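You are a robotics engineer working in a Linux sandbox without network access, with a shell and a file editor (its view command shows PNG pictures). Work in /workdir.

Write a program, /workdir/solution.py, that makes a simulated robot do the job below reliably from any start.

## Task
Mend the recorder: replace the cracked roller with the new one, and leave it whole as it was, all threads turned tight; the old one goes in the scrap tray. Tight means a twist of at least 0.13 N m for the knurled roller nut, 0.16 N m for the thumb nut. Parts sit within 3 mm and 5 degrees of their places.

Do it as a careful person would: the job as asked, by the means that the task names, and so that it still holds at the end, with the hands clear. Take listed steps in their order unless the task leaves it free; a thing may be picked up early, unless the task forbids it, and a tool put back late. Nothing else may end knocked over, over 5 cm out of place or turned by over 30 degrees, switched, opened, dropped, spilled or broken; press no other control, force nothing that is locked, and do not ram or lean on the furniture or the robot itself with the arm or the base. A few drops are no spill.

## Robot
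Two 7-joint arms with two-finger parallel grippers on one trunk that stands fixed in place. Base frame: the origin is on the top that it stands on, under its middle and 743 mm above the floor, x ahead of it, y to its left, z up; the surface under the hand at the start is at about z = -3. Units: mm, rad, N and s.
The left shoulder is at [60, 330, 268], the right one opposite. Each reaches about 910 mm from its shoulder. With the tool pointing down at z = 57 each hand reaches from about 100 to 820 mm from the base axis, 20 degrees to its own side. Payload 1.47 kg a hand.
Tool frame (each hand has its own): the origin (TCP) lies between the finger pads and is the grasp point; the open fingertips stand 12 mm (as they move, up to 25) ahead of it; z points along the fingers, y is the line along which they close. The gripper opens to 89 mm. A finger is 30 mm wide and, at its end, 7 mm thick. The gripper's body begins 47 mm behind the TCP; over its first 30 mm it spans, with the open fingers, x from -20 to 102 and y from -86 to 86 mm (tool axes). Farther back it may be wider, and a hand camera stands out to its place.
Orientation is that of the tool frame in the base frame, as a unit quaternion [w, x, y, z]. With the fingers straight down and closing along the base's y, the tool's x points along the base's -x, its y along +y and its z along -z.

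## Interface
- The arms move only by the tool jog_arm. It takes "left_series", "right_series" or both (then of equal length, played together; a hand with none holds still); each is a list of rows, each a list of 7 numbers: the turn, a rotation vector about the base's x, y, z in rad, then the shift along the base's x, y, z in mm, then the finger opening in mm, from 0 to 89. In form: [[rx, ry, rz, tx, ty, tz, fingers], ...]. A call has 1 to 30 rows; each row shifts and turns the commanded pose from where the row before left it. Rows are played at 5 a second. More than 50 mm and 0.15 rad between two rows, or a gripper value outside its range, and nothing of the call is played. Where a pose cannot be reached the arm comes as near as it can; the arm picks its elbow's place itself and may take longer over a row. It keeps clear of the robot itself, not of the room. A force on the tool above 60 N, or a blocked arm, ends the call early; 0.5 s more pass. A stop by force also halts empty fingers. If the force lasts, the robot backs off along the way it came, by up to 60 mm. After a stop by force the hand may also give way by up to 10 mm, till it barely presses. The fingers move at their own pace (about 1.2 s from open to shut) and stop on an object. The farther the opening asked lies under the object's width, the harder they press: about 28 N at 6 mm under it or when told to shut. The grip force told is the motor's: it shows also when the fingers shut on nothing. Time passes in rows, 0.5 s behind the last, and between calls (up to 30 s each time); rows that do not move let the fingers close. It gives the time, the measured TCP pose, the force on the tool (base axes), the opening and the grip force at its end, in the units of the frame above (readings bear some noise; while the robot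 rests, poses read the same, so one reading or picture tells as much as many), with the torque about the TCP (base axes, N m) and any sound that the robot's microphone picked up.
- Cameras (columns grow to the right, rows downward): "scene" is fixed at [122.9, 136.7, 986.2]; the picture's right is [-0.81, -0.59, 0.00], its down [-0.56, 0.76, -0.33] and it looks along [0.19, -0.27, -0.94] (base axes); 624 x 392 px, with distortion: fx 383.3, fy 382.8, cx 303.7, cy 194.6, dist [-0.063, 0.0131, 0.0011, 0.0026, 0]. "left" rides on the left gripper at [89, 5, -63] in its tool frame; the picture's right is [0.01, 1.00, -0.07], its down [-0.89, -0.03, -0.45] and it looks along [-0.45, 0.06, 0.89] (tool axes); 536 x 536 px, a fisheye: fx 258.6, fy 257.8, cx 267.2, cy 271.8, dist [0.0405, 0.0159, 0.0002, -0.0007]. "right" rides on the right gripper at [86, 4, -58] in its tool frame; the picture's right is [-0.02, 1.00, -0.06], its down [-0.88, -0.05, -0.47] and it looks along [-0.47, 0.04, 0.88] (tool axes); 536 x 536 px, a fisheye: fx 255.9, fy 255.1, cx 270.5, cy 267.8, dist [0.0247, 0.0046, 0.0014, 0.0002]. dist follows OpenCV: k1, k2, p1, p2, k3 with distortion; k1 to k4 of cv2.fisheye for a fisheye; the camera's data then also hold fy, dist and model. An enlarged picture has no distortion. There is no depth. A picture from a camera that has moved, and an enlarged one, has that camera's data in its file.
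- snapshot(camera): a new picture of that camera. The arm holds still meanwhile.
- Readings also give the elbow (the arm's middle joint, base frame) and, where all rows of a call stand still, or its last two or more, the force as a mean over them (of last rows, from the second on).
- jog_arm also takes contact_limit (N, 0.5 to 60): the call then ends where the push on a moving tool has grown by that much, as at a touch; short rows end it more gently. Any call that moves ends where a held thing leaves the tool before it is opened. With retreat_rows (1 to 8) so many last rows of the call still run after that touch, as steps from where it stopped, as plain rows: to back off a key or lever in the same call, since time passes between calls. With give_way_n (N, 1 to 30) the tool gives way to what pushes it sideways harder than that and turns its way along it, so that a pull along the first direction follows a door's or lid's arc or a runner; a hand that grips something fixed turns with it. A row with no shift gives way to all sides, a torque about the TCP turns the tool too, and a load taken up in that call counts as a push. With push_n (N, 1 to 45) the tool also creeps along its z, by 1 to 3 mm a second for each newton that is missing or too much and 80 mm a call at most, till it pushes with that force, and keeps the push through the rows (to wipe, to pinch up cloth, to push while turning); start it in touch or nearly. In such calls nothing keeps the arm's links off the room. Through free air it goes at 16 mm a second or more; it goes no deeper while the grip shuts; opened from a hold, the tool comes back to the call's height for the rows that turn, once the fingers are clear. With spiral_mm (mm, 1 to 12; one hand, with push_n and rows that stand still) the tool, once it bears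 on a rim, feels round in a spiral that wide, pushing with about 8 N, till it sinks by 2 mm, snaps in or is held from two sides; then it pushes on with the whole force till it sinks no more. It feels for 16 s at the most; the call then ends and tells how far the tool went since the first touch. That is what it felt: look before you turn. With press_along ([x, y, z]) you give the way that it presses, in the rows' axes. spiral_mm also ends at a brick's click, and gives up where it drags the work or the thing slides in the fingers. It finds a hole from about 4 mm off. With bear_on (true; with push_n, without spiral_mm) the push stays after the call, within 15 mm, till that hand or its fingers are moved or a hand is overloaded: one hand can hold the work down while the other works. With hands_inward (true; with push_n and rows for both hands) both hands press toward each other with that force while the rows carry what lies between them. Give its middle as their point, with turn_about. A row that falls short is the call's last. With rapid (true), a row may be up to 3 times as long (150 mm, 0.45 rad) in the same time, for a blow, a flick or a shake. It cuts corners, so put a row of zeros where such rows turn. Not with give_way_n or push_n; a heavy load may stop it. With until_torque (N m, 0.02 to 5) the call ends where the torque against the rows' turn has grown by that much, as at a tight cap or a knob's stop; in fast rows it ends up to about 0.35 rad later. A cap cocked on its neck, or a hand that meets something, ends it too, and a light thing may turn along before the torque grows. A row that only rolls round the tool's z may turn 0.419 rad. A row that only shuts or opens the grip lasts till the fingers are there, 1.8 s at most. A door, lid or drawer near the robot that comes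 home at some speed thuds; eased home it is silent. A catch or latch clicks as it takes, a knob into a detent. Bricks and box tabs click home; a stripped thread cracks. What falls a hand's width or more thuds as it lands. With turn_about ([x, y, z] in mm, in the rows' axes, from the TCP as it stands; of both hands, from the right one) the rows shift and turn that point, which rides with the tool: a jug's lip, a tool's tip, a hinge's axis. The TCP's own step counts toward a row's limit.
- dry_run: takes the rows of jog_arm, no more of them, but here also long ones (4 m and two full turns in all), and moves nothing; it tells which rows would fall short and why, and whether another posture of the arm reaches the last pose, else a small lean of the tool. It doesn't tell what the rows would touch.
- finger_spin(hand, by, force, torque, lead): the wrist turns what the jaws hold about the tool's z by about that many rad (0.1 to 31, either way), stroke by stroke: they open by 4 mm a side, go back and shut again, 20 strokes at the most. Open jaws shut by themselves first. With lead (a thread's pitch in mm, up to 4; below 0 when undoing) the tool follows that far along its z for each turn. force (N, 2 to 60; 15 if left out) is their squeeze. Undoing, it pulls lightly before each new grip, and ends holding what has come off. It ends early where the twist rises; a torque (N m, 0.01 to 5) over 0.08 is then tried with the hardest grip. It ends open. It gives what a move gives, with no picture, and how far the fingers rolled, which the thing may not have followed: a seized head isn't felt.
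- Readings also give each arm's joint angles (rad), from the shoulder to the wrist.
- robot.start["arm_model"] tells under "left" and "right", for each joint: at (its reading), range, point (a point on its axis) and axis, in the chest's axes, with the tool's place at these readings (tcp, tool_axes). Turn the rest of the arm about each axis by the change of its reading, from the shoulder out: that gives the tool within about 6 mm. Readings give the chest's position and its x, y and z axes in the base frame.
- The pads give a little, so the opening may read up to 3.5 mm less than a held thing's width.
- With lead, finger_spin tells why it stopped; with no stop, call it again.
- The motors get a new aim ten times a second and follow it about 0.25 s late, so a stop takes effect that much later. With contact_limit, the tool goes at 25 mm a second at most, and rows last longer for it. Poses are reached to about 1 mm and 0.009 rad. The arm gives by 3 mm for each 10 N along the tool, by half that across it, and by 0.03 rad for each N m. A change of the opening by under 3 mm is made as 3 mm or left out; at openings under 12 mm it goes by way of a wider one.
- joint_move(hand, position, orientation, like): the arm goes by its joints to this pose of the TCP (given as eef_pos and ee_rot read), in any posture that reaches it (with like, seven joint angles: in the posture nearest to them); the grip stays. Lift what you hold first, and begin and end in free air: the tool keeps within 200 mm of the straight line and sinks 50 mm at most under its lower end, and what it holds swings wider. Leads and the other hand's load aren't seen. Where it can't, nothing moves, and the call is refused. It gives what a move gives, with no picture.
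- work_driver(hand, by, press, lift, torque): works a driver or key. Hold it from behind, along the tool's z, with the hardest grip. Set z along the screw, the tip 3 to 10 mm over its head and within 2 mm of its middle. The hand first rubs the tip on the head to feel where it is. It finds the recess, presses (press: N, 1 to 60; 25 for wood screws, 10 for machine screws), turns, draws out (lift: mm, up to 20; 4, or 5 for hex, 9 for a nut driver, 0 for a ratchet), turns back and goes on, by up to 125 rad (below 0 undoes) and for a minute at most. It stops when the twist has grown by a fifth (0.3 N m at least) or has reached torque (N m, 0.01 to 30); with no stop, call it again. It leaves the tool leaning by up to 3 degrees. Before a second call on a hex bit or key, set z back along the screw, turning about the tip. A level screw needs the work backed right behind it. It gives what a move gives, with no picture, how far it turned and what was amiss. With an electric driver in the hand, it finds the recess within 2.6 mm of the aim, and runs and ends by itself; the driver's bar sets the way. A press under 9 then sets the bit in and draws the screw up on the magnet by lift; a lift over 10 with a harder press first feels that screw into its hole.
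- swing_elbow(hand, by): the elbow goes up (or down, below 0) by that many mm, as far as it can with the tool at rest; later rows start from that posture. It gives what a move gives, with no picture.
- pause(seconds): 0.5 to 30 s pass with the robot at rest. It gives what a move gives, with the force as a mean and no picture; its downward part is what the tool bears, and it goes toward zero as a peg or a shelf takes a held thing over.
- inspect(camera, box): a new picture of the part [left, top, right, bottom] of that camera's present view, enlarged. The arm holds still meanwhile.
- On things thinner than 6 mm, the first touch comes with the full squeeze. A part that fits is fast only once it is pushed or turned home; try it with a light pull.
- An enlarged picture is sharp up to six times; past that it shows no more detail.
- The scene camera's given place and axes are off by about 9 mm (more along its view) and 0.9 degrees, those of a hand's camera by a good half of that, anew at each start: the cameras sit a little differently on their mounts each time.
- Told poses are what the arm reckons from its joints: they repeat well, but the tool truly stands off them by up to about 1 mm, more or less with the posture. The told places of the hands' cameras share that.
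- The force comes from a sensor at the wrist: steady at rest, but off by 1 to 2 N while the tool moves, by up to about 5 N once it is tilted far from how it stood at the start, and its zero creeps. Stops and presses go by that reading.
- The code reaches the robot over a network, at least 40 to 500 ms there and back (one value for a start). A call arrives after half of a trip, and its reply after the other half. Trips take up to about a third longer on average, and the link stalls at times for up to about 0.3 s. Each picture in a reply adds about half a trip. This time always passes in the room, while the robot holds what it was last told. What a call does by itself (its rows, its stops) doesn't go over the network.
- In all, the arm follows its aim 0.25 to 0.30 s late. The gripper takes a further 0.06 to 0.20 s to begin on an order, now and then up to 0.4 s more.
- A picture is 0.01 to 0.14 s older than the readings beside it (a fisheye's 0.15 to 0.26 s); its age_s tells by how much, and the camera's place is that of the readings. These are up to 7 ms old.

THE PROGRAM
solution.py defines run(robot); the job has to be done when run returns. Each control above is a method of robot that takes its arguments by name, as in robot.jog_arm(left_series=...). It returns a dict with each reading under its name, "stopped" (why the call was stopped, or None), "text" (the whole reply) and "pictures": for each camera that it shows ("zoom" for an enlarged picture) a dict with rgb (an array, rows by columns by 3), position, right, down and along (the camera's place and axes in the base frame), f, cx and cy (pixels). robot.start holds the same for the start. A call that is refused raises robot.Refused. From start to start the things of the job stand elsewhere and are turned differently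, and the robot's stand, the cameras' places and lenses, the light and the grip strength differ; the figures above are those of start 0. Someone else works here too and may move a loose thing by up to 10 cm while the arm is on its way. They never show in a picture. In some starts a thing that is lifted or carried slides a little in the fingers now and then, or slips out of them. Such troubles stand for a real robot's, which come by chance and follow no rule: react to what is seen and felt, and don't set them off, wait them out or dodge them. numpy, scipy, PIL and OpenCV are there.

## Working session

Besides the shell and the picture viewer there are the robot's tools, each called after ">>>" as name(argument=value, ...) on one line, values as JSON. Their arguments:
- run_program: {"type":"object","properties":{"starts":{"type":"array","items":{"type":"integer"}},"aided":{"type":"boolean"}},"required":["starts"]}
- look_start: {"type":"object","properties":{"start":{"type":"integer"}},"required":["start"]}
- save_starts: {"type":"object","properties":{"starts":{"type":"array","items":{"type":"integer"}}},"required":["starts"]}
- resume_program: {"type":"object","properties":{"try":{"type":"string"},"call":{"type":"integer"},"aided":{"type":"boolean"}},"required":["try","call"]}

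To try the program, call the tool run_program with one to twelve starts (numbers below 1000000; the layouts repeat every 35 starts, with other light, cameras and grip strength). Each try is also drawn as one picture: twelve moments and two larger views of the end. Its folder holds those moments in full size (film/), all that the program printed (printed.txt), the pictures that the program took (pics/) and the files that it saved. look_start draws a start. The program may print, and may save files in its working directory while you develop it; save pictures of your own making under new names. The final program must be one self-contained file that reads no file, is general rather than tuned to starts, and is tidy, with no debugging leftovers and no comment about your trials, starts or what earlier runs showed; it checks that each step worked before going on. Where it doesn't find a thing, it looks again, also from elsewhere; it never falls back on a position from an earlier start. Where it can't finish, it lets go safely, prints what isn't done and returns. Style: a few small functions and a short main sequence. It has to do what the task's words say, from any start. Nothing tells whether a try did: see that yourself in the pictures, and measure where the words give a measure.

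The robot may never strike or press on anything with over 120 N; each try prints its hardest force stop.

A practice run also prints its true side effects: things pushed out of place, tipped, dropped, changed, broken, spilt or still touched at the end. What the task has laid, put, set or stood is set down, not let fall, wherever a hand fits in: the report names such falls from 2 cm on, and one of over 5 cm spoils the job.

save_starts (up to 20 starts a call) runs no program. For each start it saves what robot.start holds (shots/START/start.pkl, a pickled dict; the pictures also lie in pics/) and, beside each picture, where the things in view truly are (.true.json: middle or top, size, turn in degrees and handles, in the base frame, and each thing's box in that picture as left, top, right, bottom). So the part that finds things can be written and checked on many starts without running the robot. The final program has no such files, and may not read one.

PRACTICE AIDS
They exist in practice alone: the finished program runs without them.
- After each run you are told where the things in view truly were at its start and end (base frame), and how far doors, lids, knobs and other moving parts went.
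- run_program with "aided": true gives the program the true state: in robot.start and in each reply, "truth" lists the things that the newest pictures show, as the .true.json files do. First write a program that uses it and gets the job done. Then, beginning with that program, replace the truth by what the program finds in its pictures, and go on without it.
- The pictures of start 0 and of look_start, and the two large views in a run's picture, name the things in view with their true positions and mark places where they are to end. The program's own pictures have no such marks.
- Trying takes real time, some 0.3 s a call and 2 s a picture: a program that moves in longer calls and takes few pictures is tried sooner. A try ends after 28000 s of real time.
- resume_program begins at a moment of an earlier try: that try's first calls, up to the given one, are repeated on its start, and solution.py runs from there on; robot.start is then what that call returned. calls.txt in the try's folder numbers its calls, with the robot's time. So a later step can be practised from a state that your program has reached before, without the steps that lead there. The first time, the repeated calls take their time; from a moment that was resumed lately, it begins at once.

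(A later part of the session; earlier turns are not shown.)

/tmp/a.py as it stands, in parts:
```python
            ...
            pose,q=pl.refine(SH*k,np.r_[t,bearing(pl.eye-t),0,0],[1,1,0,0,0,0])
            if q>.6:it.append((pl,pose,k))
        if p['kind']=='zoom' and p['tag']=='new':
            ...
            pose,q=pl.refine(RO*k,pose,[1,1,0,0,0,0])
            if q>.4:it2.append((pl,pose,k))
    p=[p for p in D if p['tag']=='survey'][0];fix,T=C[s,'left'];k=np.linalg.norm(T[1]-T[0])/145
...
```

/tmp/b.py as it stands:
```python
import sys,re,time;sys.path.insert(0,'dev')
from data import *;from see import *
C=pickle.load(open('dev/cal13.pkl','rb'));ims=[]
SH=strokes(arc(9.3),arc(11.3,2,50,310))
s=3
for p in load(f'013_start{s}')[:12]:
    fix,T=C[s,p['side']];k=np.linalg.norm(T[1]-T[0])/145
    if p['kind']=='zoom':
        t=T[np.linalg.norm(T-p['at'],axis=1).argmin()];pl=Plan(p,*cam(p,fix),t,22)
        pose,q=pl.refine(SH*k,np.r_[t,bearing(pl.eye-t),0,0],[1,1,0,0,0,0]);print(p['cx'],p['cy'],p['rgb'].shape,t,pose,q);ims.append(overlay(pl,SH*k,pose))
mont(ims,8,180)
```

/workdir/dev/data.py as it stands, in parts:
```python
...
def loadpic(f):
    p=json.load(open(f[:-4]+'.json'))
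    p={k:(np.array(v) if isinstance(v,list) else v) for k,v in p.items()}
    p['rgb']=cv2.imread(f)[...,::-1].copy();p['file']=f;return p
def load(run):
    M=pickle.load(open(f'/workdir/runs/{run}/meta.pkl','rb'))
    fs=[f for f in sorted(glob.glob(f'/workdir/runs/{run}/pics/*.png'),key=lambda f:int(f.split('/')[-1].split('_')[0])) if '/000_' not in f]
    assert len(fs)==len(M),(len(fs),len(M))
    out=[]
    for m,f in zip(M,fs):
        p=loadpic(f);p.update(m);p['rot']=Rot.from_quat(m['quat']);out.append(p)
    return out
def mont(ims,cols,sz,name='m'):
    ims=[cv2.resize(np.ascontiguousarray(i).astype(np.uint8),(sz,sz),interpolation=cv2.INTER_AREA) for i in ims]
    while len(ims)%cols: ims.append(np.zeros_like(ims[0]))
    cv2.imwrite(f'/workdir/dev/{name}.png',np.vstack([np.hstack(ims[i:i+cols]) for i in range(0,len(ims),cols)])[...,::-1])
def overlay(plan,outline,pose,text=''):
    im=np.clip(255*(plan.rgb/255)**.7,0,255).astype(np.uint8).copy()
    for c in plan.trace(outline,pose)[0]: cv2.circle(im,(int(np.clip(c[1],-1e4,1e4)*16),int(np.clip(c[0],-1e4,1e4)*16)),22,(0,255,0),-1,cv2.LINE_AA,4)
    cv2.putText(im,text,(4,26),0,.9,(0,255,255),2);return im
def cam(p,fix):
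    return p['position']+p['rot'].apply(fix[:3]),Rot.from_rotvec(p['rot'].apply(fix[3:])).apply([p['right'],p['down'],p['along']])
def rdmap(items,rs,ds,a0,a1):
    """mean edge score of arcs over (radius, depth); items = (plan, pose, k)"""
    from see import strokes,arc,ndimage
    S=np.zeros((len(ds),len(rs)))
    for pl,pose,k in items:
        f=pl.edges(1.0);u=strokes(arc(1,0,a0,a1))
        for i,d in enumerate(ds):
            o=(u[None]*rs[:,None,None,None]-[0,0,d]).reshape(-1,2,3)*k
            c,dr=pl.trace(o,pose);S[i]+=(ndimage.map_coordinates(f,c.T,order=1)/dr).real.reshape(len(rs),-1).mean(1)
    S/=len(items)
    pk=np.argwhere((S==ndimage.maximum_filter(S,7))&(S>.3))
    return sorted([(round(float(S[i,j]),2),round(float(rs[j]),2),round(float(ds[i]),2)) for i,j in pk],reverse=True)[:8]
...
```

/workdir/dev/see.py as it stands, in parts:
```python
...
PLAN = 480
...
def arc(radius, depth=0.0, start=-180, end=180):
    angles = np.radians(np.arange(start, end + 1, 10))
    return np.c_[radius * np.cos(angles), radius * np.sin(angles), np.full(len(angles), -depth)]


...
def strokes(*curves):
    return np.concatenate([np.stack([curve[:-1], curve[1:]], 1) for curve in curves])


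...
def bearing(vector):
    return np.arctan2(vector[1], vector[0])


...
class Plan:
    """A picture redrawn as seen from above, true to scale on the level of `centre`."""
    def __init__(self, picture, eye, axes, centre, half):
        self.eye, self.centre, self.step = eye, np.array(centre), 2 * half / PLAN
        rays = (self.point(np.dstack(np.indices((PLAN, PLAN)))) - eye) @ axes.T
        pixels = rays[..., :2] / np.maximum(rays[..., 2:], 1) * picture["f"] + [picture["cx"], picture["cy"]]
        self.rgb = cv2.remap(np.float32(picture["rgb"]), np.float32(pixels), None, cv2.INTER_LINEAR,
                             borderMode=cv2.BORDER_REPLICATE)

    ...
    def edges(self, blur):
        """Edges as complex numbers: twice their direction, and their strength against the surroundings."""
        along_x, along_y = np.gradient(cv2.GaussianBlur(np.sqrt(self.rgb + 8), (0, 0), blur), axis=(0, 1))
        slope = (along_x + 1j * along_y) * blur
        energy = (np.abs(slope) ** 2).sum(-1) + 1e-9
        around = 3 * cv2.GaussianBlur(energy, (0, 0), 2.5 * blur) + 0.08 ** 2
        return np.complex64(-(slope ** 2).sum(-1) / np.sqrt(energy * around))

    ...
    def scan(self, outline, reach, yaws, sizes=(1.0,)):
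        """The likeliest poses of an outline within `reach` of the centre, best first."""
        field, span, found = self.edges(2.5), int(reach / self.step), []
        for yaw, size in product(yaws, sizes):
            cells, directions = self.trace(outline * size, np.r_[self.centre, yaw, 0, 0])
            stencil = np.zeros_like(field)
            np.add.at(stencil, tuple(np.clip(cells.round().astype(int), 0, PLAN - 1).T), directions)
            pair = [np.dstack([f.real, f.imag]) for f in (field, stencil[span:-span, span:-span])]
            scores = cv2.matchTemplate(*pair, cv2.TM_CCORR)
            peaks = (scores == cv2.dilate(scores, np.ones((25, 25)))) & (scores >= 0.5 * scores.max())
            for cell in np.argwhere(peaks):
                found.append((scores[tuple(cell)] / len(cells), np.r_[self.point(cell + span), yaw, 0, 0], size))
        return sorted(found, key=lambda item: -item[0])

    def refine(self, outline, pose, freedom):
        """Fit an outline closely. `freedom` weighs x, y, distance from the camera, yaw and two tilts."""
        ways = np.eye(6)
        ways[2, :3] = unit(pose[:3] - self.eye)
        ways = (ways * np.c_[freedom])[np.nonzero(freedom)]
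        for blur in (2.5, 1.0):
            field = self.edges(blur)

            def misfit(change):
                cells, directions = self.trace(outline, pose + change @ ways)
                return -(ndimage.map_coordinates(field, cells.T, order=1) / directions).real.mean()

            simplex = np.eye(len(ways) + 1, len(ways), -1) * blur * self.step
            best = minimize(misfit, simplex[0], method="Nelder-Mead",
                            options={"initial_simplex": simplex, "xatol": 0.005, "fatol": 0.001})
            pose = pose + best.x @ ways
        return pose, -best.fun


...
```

```bash
cd /workdir; sed -i 's/if q>.6:it.append((pl,pose,k))/pose,q=pl.refine(SH*k*(z:=pl.scan(SH*k,3,[pose[3]],np.arange(.88,1.13,.02))[0])[2],z[1],[1,1,0,0,0,0]);it.append((pl,pose,k))/; s/if q>.4:it2.append((pl,pose,k))/pose,q=pl.refine(RO*k*(z:=pl.scan(RO*k,6,[pose[3]],np.arange(.88,1.13,.02))[0])[2],z[1],[1,1,0,0,0,0]);q>.3 and it2.append((pl,pose,k))/' /tmp/a.py; python3 /tmp/a.py; python3 - <<'E'
import json,cv2
for f in('008_start0/pics/174','008_start0/pics/180','008_start0/pics/184'):
    print(json.load(open(f'/workdir/runs/{f}_zoom.json')),cv2.imread(f'/workdir/runs/{f}_zoom.png').shape)
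E
grep -n "inspect" runs/008_start0/calls.txt | tail -8 | cut -c1-200; python3 -c "
import pickle;d=pickle.load(open('/workdir/shots/1/start.pkl','rb'));print(d.keys());print({k:v for k,v in d['pictures']['left'].items() if k!='rgb'});print(d['arm_model']['left'])"
```

```text
thumb 120 [] []
roller 0 [] []
[-110.98  -27.29  -14.09  -11.11   10.     12.98   26.33] [-118.76  -86.57   85.43  118.27] [-86.63  68.73  72.99  85.71] [-86.7  -53.19  52.02  85.35]
{'position': [303.7, -27.3, 259.0], 'right': [-0.9966, 0.0534, 0.0632], 'down': [0.0768, 0.8801, 0.4686], 'along': [-0.0306, 0.4718, -0.8812], 'f': 382.7, 'cx': 322.3, 'cy': 352.7, 'age_s': 0.221} (536, 536, 3)
{'position': [303.6, 10.7, 258.7], 'right': [0.0626, 0.9961, 0.0621], 'down': [0.8811, -0.0844, 0.4653], 'along': [0.4688, 0.0256, -0.883], 'f': 179.2, 'cx': 151.5, 'cy': 384.1, 'age_s': 0.215} (536, 536, 3)
{'position': [203.8, 10.6, 218.2], 'right': [0.0548, 0.9966, 0.0611], 'down': [0.8804, -0.077, 0.4679], 'along': [0.471, 0.0281, -0.8817], 'f': 328.6, 'cx': 199.7, 'cy': 132.6, 'age_s': 0.206} (536, 536, 3)
117:117 218.5 s inspect
118:118 218.7 s inspect
138:138 247.3 s inspect
139:139 247.5 s inspect
143:143 252.1 s inspect
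144:144 252.2 s inspect
147:147 254.5 s inspect
148:148 254.7 s inspect
dict_keys(['stopped', 'text', 't', 'left_eef_pos', 'left_ee_rot', 'left_wrist_force', 'left_moment', 'left_opening', 'left_grip_force', 'left_joint angles', 'left_elbow', 'right_eef_pos', 'right_ee_rot', 'right_wrist_force', 'right_moment', 'right_opening', 'right_grip_force', 'right_joint angles', 'right_elbow', 'chest position', 'chest axes', 'pictures', 'arm_model'])
{'position': array([257.7, 171.5, 456.8]), 'right': array([-0.0031,  1.    ,  0.0019]), 'down': array([0.8631, 0.0017, 0.5049]), 'along': array([ 0.5049,  0.0031, -0.8631]), 'f': 290.8, 'cx': 271.3, 'cy': 284.1, 'fy': 289.9, 'dist': array([-0.0143,  0.0114,  0.0025, -0.0008]), 'model': 'fisheye', 'age_s': 0.197}
{'at': [0.84055, -0.49236, -0.24679, 2.01271, -0.11554, 1.60762, -2.52287], 'range': [[-3.05433, 3.05433], [-2.02458, 2.05949], [-3.05433, 3.05433], [-0.05236, 3.15905], [-3.05433, 3.05433], [-1.65806, 3.10669], [-3.05433, 3.05433]], 'point': [[60.0, 330.0, 0.0], [60.0, 330.0, 0.0], [-32.4, 433.2, 258.2], [7.1, 408.3, 282.3], [288.9, 219.0, 372.1], [288.9, 219.0, 372.1], [350.9, 174.9, 275.1]], 'axis': [[0.0, 0.0, -1.0], [0.7451, 0.667, 0.0], [0.3153, -0.3522, -0.8812], [0.579, 0.8071, -0.1155], [-0.8145, 0.5789, -0.0375], [0.5793, 0.8151, -0.0002], [-0.0004, 0.0006, 1.0]], 'slides': [False, False, False, False, False, False, False], 'tcp': [350.9, 174.9, 125.3], 'tool_axes': [[-1.0, -0.0008, -0.0004], [-0.0008, 1.0, -0.0006], [0.0004, -0.0006, -1.0]]}/workdir/dev/data.py:34: RuntimeWarning: invalid value encountered in divide
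  S/=len(items)
```

```bash
cd /workdir; sed -i 's/mont(ims,8,180)/mont(ims[:4]+[np.dstack([np.abs(pl.edges(b))*200]*3).clip(0,255) for b in (1,2.5)],3,400)/' /tmp/b.py; python3 /tmp/b.py >/dev/null
```

```text
(no output)
```

View /workdir/dev/m.png

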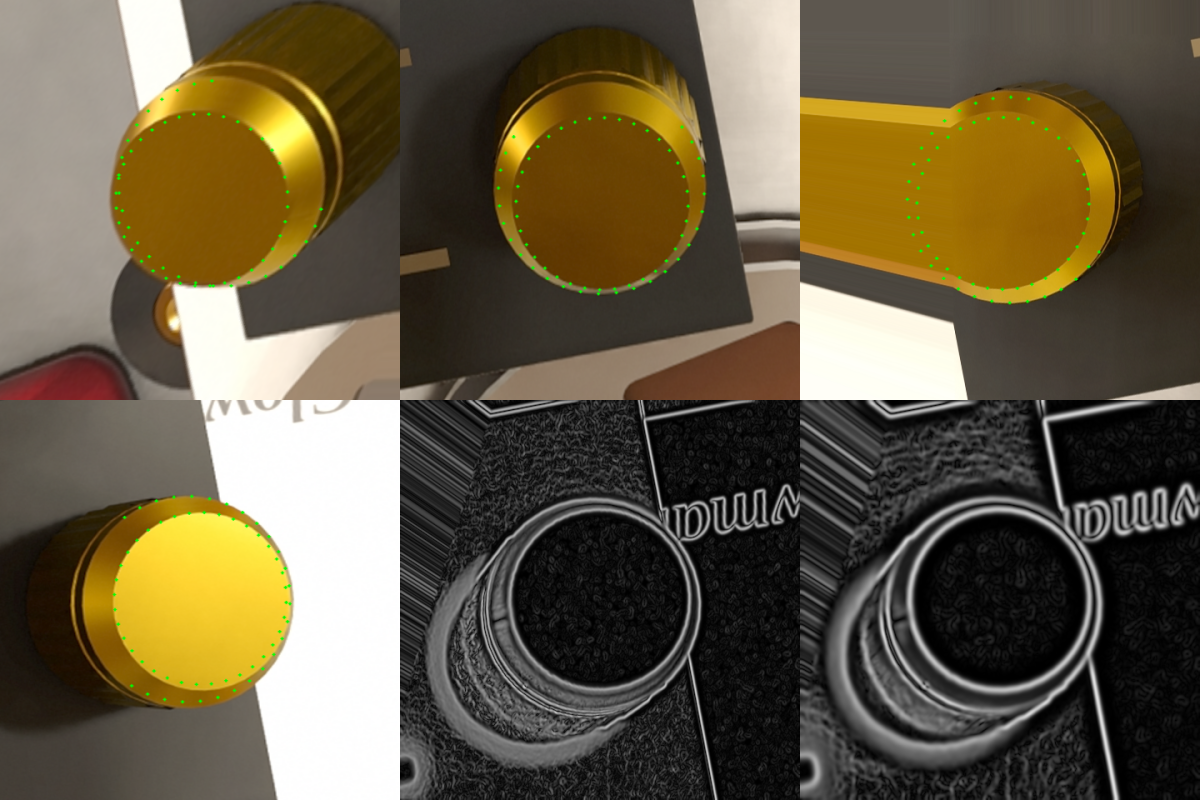

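```bash
cd /workdir; python3 - <<'E'
import re
s=open('dev/see.py').read()
s=s.replace("field, span, found = self.edges(2.5), int","field, span, found = self.edges(2 * self.blur), int")
s=s.replace("for blur in (2.5, 1.0):","for blur in (2 * self.blur, self.blur):")
s=s.replace("2 * half / PLAN\n","2 * half / PLAN\n        self.blur = max(0.8, 0.18 / self.step)\n")
open('dev/see.py','w').write(s)
E
sed -i 's/f=pl.edges(1.0)/f=pl.edges(pl.blur)/' dev/data.py
cat > /tmp/a.py <<'E'
import sys,re,time;sys.path.insert(0,'dev')
from data import *;from see import *
np.set_printoptions(precision=3,suppress=True,linewidth=200)
C=pickle.load(open('dev/cal13.pkl','rb'));it=[];it2=[];ims=[]
SH=strokes(arc(9.3),arc(11.3,2,50,310));RO=strokes(arc(6.65),arc(4.2),arc(16,.5,90,270))
def sized(pl,O,k,reach):
    _,pose,size=pl.scan(O*k,reach,[bearing(pl.eye-pl.centre)],np.arange(.9,1.11,.02))[0]
    pose,q=pl.refine(O*k*size,pose,[1,1,8,0,0,0]);f=(pl.centre[2]-pl.eye[2])/(pose[2]-pl.eye[2])
    pose[:3]=pl.eye+(pose[:3]-pl.eye)*f;return pose,size*f,q
for s in (1,2,3,4,5,6,8,11,13,15,26,32):
    D=load(f'013_start{s}');S={'left':[],'right':[],'ro':[]}
    for p in D:
        fix,T=C[s,p['side']];k=np.linalg.norm(T[1]-T[0])/145
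        if p['kind']=='zoom' and p['tag']=='cal':
            t=T[np.linalg.norm(T-p['at'],axis=1).argmin()]
            if np.linalg.norm((t-p['pos'])[:2])>20: continue
            pl=Plan(p,*cam(p,fix),t,22);pose,size,q=sized(pl,SH,k,3)
            if q>.6:it.append((pl,pose,k*size));S[p['side']].append(size)
        if p['kind']=='zoom' and p['tag']=='new':
            t=np.r_[p['at'][:2],T[0,2]-112*k];pl=Plan(p,*cam(p,fix),t,36);pose,size,q=sized(pl,RO,k,6);ims.append(overlay(pl,RO*k*size,pose,f'{q:.2f}'))
            if q>.3:it2.append((pl,pose,k*size));S['ro'].append(size)
    print(s,round(k,3),*[np.array(v) for v in S.values()])
print('thumb',len(it),rdmap(it[::2],np.arange(8,12.5,.05),np.arange(-1,5,.1),-180,180),rdmap(it[::2],np.arange(8,12.5,.05),np.arange(-1,15,.1),-90,90))
print('roller',len(it2),rdmap(it2,np.arange(2.5,17,.05),np.arange(-2,3,.1),-180,180),rdmap(it2,np.arange(15,17,.05),np.arange(14,19,.1),-80,80))
E
python3 /tmp/a.py
```

```text
1 1.061 [] [] []
2 0.958 [] [] []
3 1.019 [] [] []
4 0.975 [] [] []
5 0.995 [] [] []
6 0.944 [] [] []
8 1.072 [] [] []
11 1.032 [] [] []
13 0.97 [] [] []
15 0.968 [] [] []
26 1.021 [] [] []
32 0.978 [] [] []
thumb 0 [] []
roller 0 [] []/workdir/dev/data.py:34: RuntimeWarning: invalid value encountered in divide
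  S/=len(items)
```

```bash
cd /workdir; cat > /tmp/b.py <<'E'
import sys,re,time;sys.path.insert(0,'dev')
from data import *;from see import *
np.set_printoptions(precision=3,suppress=True,linewidth=200)
C=pickle.load(open('dev/cal13.pkl','rb'));ims=[]
SH=strokes(arc(9.3),arc(11.3,2,50,310));RO=strokes(arc(6.65),arc(4.2),arc(16,.5,90,270))
s=3
D=load(f'013_start{s}')
for p in [D[2],D[5]]+[p for p in D if p['kind']=='zoom' and p['tag']=='new'][:1]:
    fix,T=C[s,p['side']];k=np.linalg.norm(T[1]-T[0])/145
    t=T[np.linalg.norm(T-p['at'],axis=1).argmin()];O=SH
    if p['tag']=='new':t=np.r_[p['at'][:2],T[0,2]-112*k];O=RO
    pl=Plan(p,*cam(p,fix),t,28)
    r=pl.scan(O*k,5,[bearing(pl.eye-t)],np.arange(.9,1.11,.02));print([(round(a,2),round(c,2)) for a,b,c in r[:6]],r[0][1],t)
    pose,q=pl.refine(O*k*r[0][2],r[0][1],[1,1,8,0,0,0]);print(pose,q);ims.append(overlay(pl,O*k*r[0][2],pose))
mont(ims,3,480)
E
python3 /tmp/b.py
```

```text
[(np.float32(0.8), np.float64(1.02)), (np.float32(0.76), np.float64(1.04)), (np.float32(0.64), np.float64(1.0)), (np.float32(0.57), np.float64(1.06)), (np.float32(0.51), np.float64(1.08)), (np.float32(0.5), np.float64(0.98))] [262.706 194.814 138.1    -3.083   0.      0.   ] [280.789 213.014 138.1  ]
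[257.136 194.821 150.044  -3.083   0.      0.   ] 0.04977487616581025
[(np.float32(0.87), np.float64(1.02)), (np.float32(0.85), np.float64(1.04)), (np.float32(0.69), np.float64(1.06)), (np.float32(0.67), np.float64(1.0)), (np.float32(0.54), np.float64(1.08)), (np.float32(0.53), np.float64(0.98))] [262.706 194.931 138.1    -1.529   0.      0.   ] [280.789 213.014 138.1  ]
[262.714 196.019 136.534  -1.529   0.      0.   ] 0.06783025674020565
[(np.float32(0.79), np.float64(1.02)), (np.float32(0.74), np.float64(1.0)), (np.float32(0.71), np.float64(1.04)), (np.float32(0.63), np.float64(0.98)), (np.float32(0.55), np.float64(1.06)), (np.float32(0.5), np.float64(0.96))] [418.033 -75.667  22.227  -3.082   0.      0.   ] [436.    -57.     22.227]
[452.83  -80.573 -38.154  -3.082   0.      0.   ] 0.09457199368120577
```

View /workdir/dev/m.png

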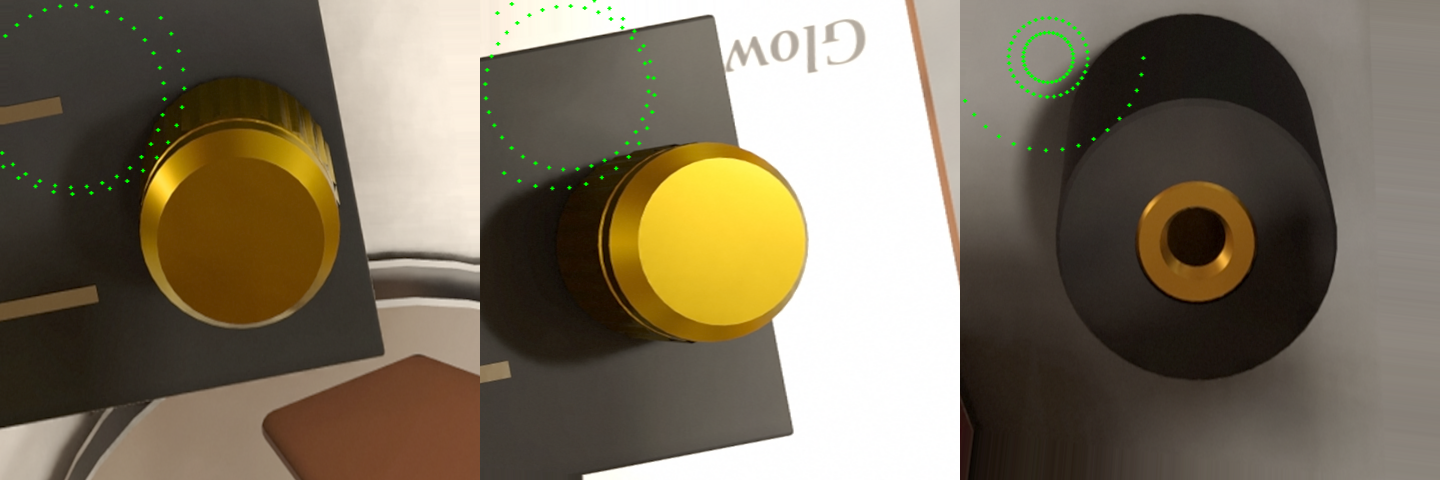

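```bash
cd /workdir; sed -i 's|self.point(cell + span)|self.point(cell - span + PLAN / 2)|' dev/see.py; python3 /tmp/a.py
```

```text
1 1.061 [1.028 1.03  1.028 1.03  1.029 1.028] [1.023 1.023 1.025 1.031 1.029 1.025] [1.    0.994]
2 0.958 [1.03  1.034 1.028 1.032 1.032 1.032] [1.026 1.025 1.022 1.029 1.026 1.025] [0.997 0.992]
3 1.019 [1.029 1.029 1.029 1.029 1.027 1.032] [1.034 1.034 1.034 1.038 1.034 1.029] [1.012 1.003]
4 0.975 [1.032 1.032 1.031 1.028 1.03  1.028] [1.019 1.03  1.031 1.032 1.03  1.028] [1.004 1.01 ]
5 0.995 [1.032 1.031 1.03  1.031 1.029 1.032] [1.028 1.03  1.031 1.035 1.03  1.031] [1.003 1.001]
6 0.944 [1.025 1.029 1.029 1.029 1.028 1.032] [1.031 1.028 1.03  1.032 1.029 1.031] [1.009 1.02 ]
8 1.072 [1.03  1.029 1.031 1.026 1.031 1.032] [1.03  1.029 1.03  1.034 1.031 1.029] [1.001 1.005]
11 1.032 [1.033 1.035 1.029 1.026 1.03  1.031] [1.034 1.029 1.032 1.031 1.03  1.029] [0.999 0.999]
13 0.97 [1.029 1.034 1.031 1.031 1.036 1.029] [1.027 1.029 1.033 1.04  1.033 1.03 ] [1.001 1.001]
15 0.968 [1.025 1.027 1.024 1.031 1.028 1.028] [1.034 1.03  1.03  1.031 1.03  1.029] [1.021 1.015]
26 1.021 [1.028 1.033 1.035 1.028 1.034 1.03 ] [1.026 1.028 1.031 1.032 1.031 1.026] [1.008 1.011]
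32 0.978 [1.032 1.029 1.032 1.03  1.029 1.031] [1.031 1.033 1.032 1.037 1.033 1.031] [1.006 1.007]
thumb 144 [(0.89, 11.3, 2.0), (0.82, 9.3, -0.0), (0.61, 11.75, 3.2), (0.6, 11.6, 2.6)] [(0.87, 11.3, 2.0), (0.87, 9.3, -0.0), (0.72, 11.35, 4.1), (0.56, 11.6, 11.6), (0.56, 11.45, 12.8), (0.56, 11.2, 3.5), (0.43, 12.2, 1.9), (0.32, 8.0, 9.7)]
roller 24 [(0.84, 6.8, 0.4), (0.82, 16.1, 0.6), (0.82, 3.4, 1.0), (0.64, 4.2, -0.1), (0.42, 5.25, -1.9), (0.35, 5.75, 2.1)] [(0.73, 16.0, 17.2)]
```

```bash
cd /workdir; cat > /tmp/b.py <<'E'
import sys,re,time;sys.path.insert(0,'dev')
from data import *;from see import *
np.set_printoptions(precision=2,suppress=True,linewidth=200)
RO=strokes(arc(6.83,.4),arc(3.42,1),arc(16.18,.6,90,270));ims=[]
def P(f): return loadpic(f'runs/{f[:3]}_start0/pics/{f[4:]}_zoom.png')
def plan(p,c,d,half=30): return Plan(p,p['position']+d,np.array([p['right'],p['down'],p['along']]),c,half)
c=np.array([309.7,4.3,97.2]);p=P('009/259');pl=plan(p,c,0,34)
_,pose,size=pl.scan(RO,10,[bearing(pl.eye-c)],np.arange(.9,1.11,.02))[0];pose[:3]=pl.eye+(pose[:3]-pl.eye)/size
pose,q=pl.refine(RO,pose,[1,1,8,0,0,0]);d=c-pose[:3];print(d,q);ims.append(overlay(pl,RO,pose))
for f,z,O,rs,ds in(('011/376',102.2,strokes(arc(13.5,.3,90,270),arc(3.85,0,-130,130)),np.arange(2.5,15,.05),np.arange(-1,6,.1)),('009/241',102.2,strokes(arc(13.5,.3,90,270),arc(3.85,0,-130,130)),np.arange(2.5,15,.05),np.arange(-1,6,.1)),
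      ('008/175',113,strokes(arc(7.3)),np.arange(6,11,.05),np.arange(-1,5,.1)),('010/361',109.5,strokes(arc(1.8)),np.arange(1,4,.05),np.arange(-1,4,.1)),('009/294',109.5,strokes(arc(1.8)),np.arange(1,4,.05),np.arange(-1,4,.1))):
    p=P(f);cc=np.r_[c[:2],z];pl=plan(p,cc,d,25)
    _,pose,size=pl.scan(O,4,[bearing(pl.eye-c)],np.arange(.85,1.15,.01))[0];pose,q=pl.refine(O*size,pose,[1,1,0,0,0,0]);ims.append(overlay(pl,O*size,pose,f))
    print(f,pose[:3]-cc,size,q,rdmap([(pl,pose,1)],rs,ds,-180,180),rdmap([(pl,pose,1)],rs,ds,-90,90),rdmap([(pl,pose,1)],rs,ds,50,110),sep='\n  ')
mont(ims,3,480)
E
python3 /tmp/b.py
```

```text
[ 0.33  2.05 -1.22] 0.5230263418386539
011/376
  [ 0.07 -0.15  0.  ]
  1.02
  0.7348241520693197
  [(0.8, 13.6, 0.1), (0.6, 4.1, -0.4), (0.57, 13.05, -0.6), (0.49, 13.45, 4.5), (0.48, 13.7, 3.9), (0.48, 3.65, 0.5), (0.47, 14.75, 1.8), (0.4, 3.15, 1.2)]
  [(1.01, 13.6, 4.1), (0.9, 4.0, -0.2), (0.84, 13.6, 0.1), (0.61, 3.1, 1.4), (0.53, 3.1, -0.4), (0.52, 12.1, 2.9), (0.51, 11.2, 4.4), (0.51, 2.5, 0.5)]
  [(0.82, 3.6, 1.0), (0.77, 4.05, -0.3), (0.73, 13.6, 3.9), (0.69, 13.55, -0.2), (0.68, 2.95, 0.1), (0.66, 3.0, 1.0), (0.59, 3.45, -0.0), (0.5, 3.0, 2.1)]
009/241
  [ 0.05 -0.41  0.  ]
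  1.0100000000000002
  0.7316848395775498
  [(0.67, 13.1, -0.5), (0.66, 4.1, -0.4), (0.61, 13.55, 0.2), (0.52, 14.8, 1.7), (0.52, 13.5, 4.2), (0.5, 3.65, 0.5), (0.4, 3.0, -0.8), (0.38, 3.1, 1.3)]
  [(1.0, 13.55, 4.1), (0.93, 4.05, -0.3), (0.8, 3.05, -0.9), (0.68, 13.35, -1.0), (0.67, 12.8, 0.1), (0.66, 3.0, 1.4), (0.63, 2.5, -0.1), (0.47, 13.55, 0.2)]
  [(0.84, 4.1, -0.3), (0.79, 3.65, 1.0), (0.76, 13.6, 3.8), (0.72, 13.65, 0.7), (0.69, 13.75, 2.6), (0.62, 3.0, -0.3), (0.61, 3.05, 0.2), (0.59, 3.1, 0.8)]
008/175
  [0.2 0.3 0. ]
  1.04
  0.893848559696994
  [(0.89, 7.6, -0.0), (0.76, 9.65, 2.0), (0.46, 10.3, 4.7), (0.43, 10.15, -1.0), (0.38, 9.9, -0.3), (0.36, 10.85, 1.1)]
  [(0.86, 7.6, -0.1), (0.71, 9.6, 2.6), (0.7, 9.65, 2.0), (0.36, 10.7, 2.3)]
  [(0.96, 7.6, 0.5), (0.92, 9.65, 2.6)]
010/361
  [ 0.04 -1.08  0.  ]
  1.1100000000000003
  0.6616435797861926
  [(0.7, 3.0, 1.4), (0.66, 2.0, -0.0), (0.33, 1.1, 3.9)]
  [(0.62, 1.15, 3.9), (0.59, 1.95, 0.1), (0.44, 3.05, 1.3), (0.31, 3.95, 3.9)]
  [(0.72, 2.95, 1.4), (0.65, 1.0, 3.9), (0.53, 1.8, 0.6), (0.44, 3.05, 2.6), (0.4, 3.0, 3.5)]
009/294
  [-0.38 -0.94  0.  ]
  0.85
  0.3925006483624234
  [(0.42, 1.6, 0.1), (0.33, 2.7, 1.7), (0.3, 1.0, 3.9)]
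  [(0.54, 1.3, 3.9), (0.42, 1.5, 0.6), (0.38, 2.6, 2.1)]
  [(0.77, 2.5, 0.1), (0.74, 3.6, 3.0), (0.73, 3.55, 3.7), (0.66, 3.55, 1.9), (0.59, 1.35, 3.9), (0.5, 1.75, 0.3), (0.3, 1.0, -1.0)]
```

View /workdir/dev/m.png

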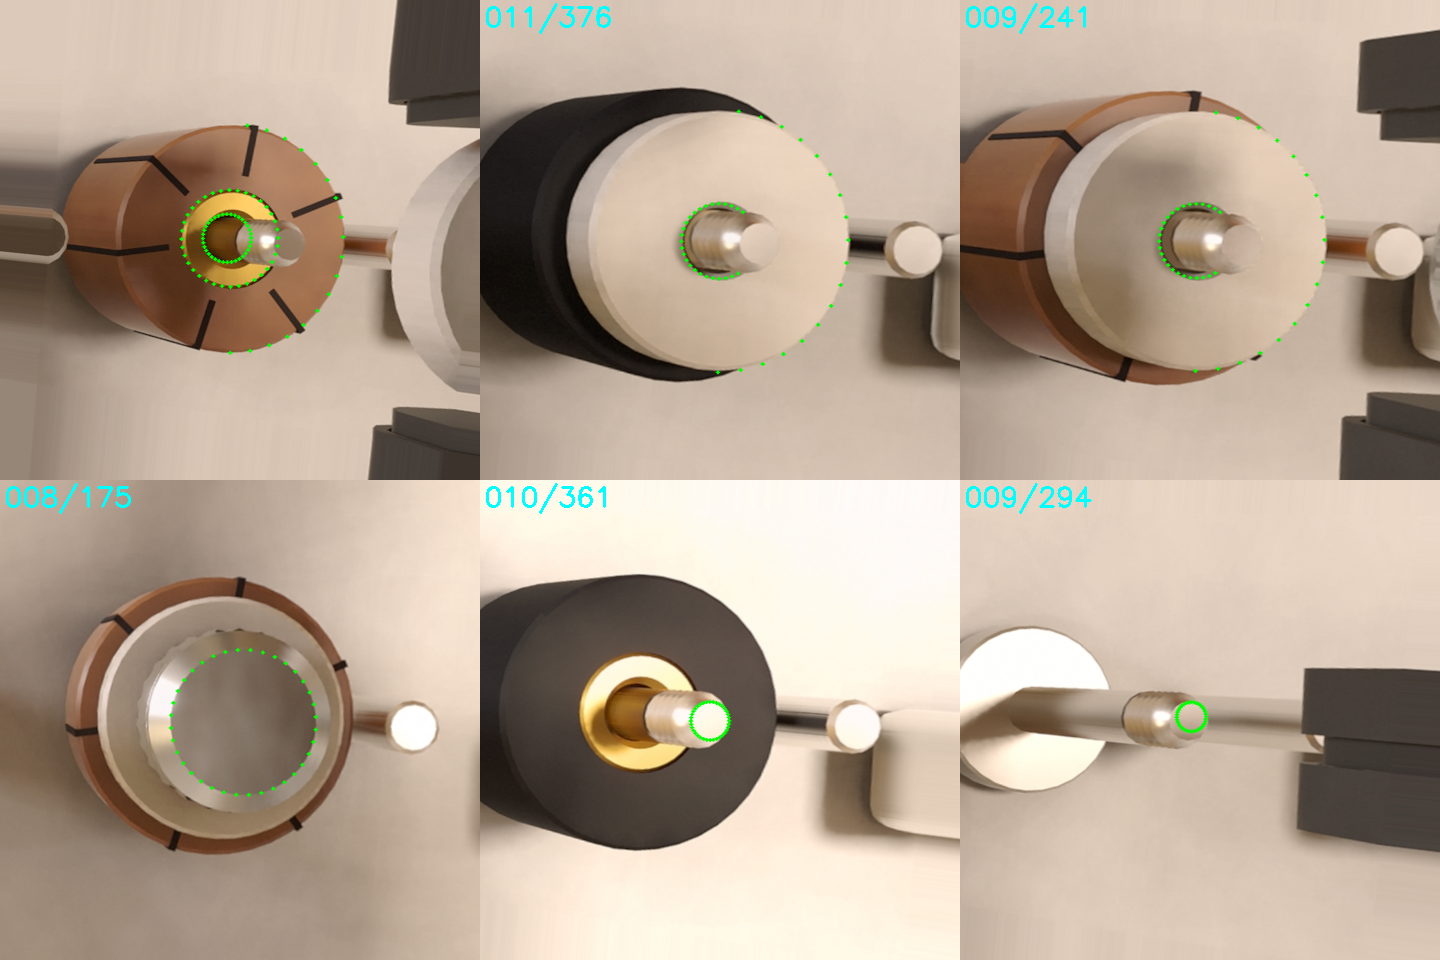

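```bash
cd /workdir; cat runs/0*/printed.txt | grep -o "[\"']stopped in row[^]]*" | sed 's/row [0-9]*/row N/' | awk '{print length($0), $0}' | sort -u | sort -rn | head -8 | cut -c1-600; cat runs/010*/printed.txt | grep -i "spiral\|felt\|sank" | cut -c1-600 | head -4
```

```text
163 "stopped in row N (right hand): the force on the tool changed by as much as was asked; the commanded pose now lies on the row's line, as far along as the tool got"
152 "stopped in row N (right hand): the force on the tool changed by as much as was asked; the commanded pose now lies on the row's line, as far along as t"
152 "stopped in row N (left hand): the force on the tool changed by as much as was asked; the commanded pose now lies on the row's line, as far along as th"
151 "stopped in row N (right hand): the force on the tool changed by as much as was asked; the commanded pose now lies on the row's line, as far along as "
151 "stopped in row N (left hand): the force on the tool changed by as much as was asked; the commanded pose now lies on the row's line, as far along as t"
127 'stopped in row N (right hand): it sank and bears again, or is held from two sides; the commanded pose is now the measured one'
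112 'stopped in row N (right hand): the torque grew by the amount asked; the commanded pose is now the measured one'
96 'stopped in row N (right hand): the arm was blocked; the commanded pose is now the measured one'
stopped in row 5 (right hand): it sank and bears again, or is held from two sides; the commanded pose is now the measured one
spiral t 487.6 p [309.2   4.5 110.1] aim [0. 0. 0.] yaw -272.3 z [0. 0.] op 32.0 28.2 F [ 0.4 -0.6  1.2] M [0.09, 0.07, 0.01] j7 2.531 ['the right tool went since the first touch: [-3.3, 0.4, -28.3]', 'stopped in row 5 (right hand): it sank and bears again, or is held from two sides; the commanded pose is now the measured one']
```

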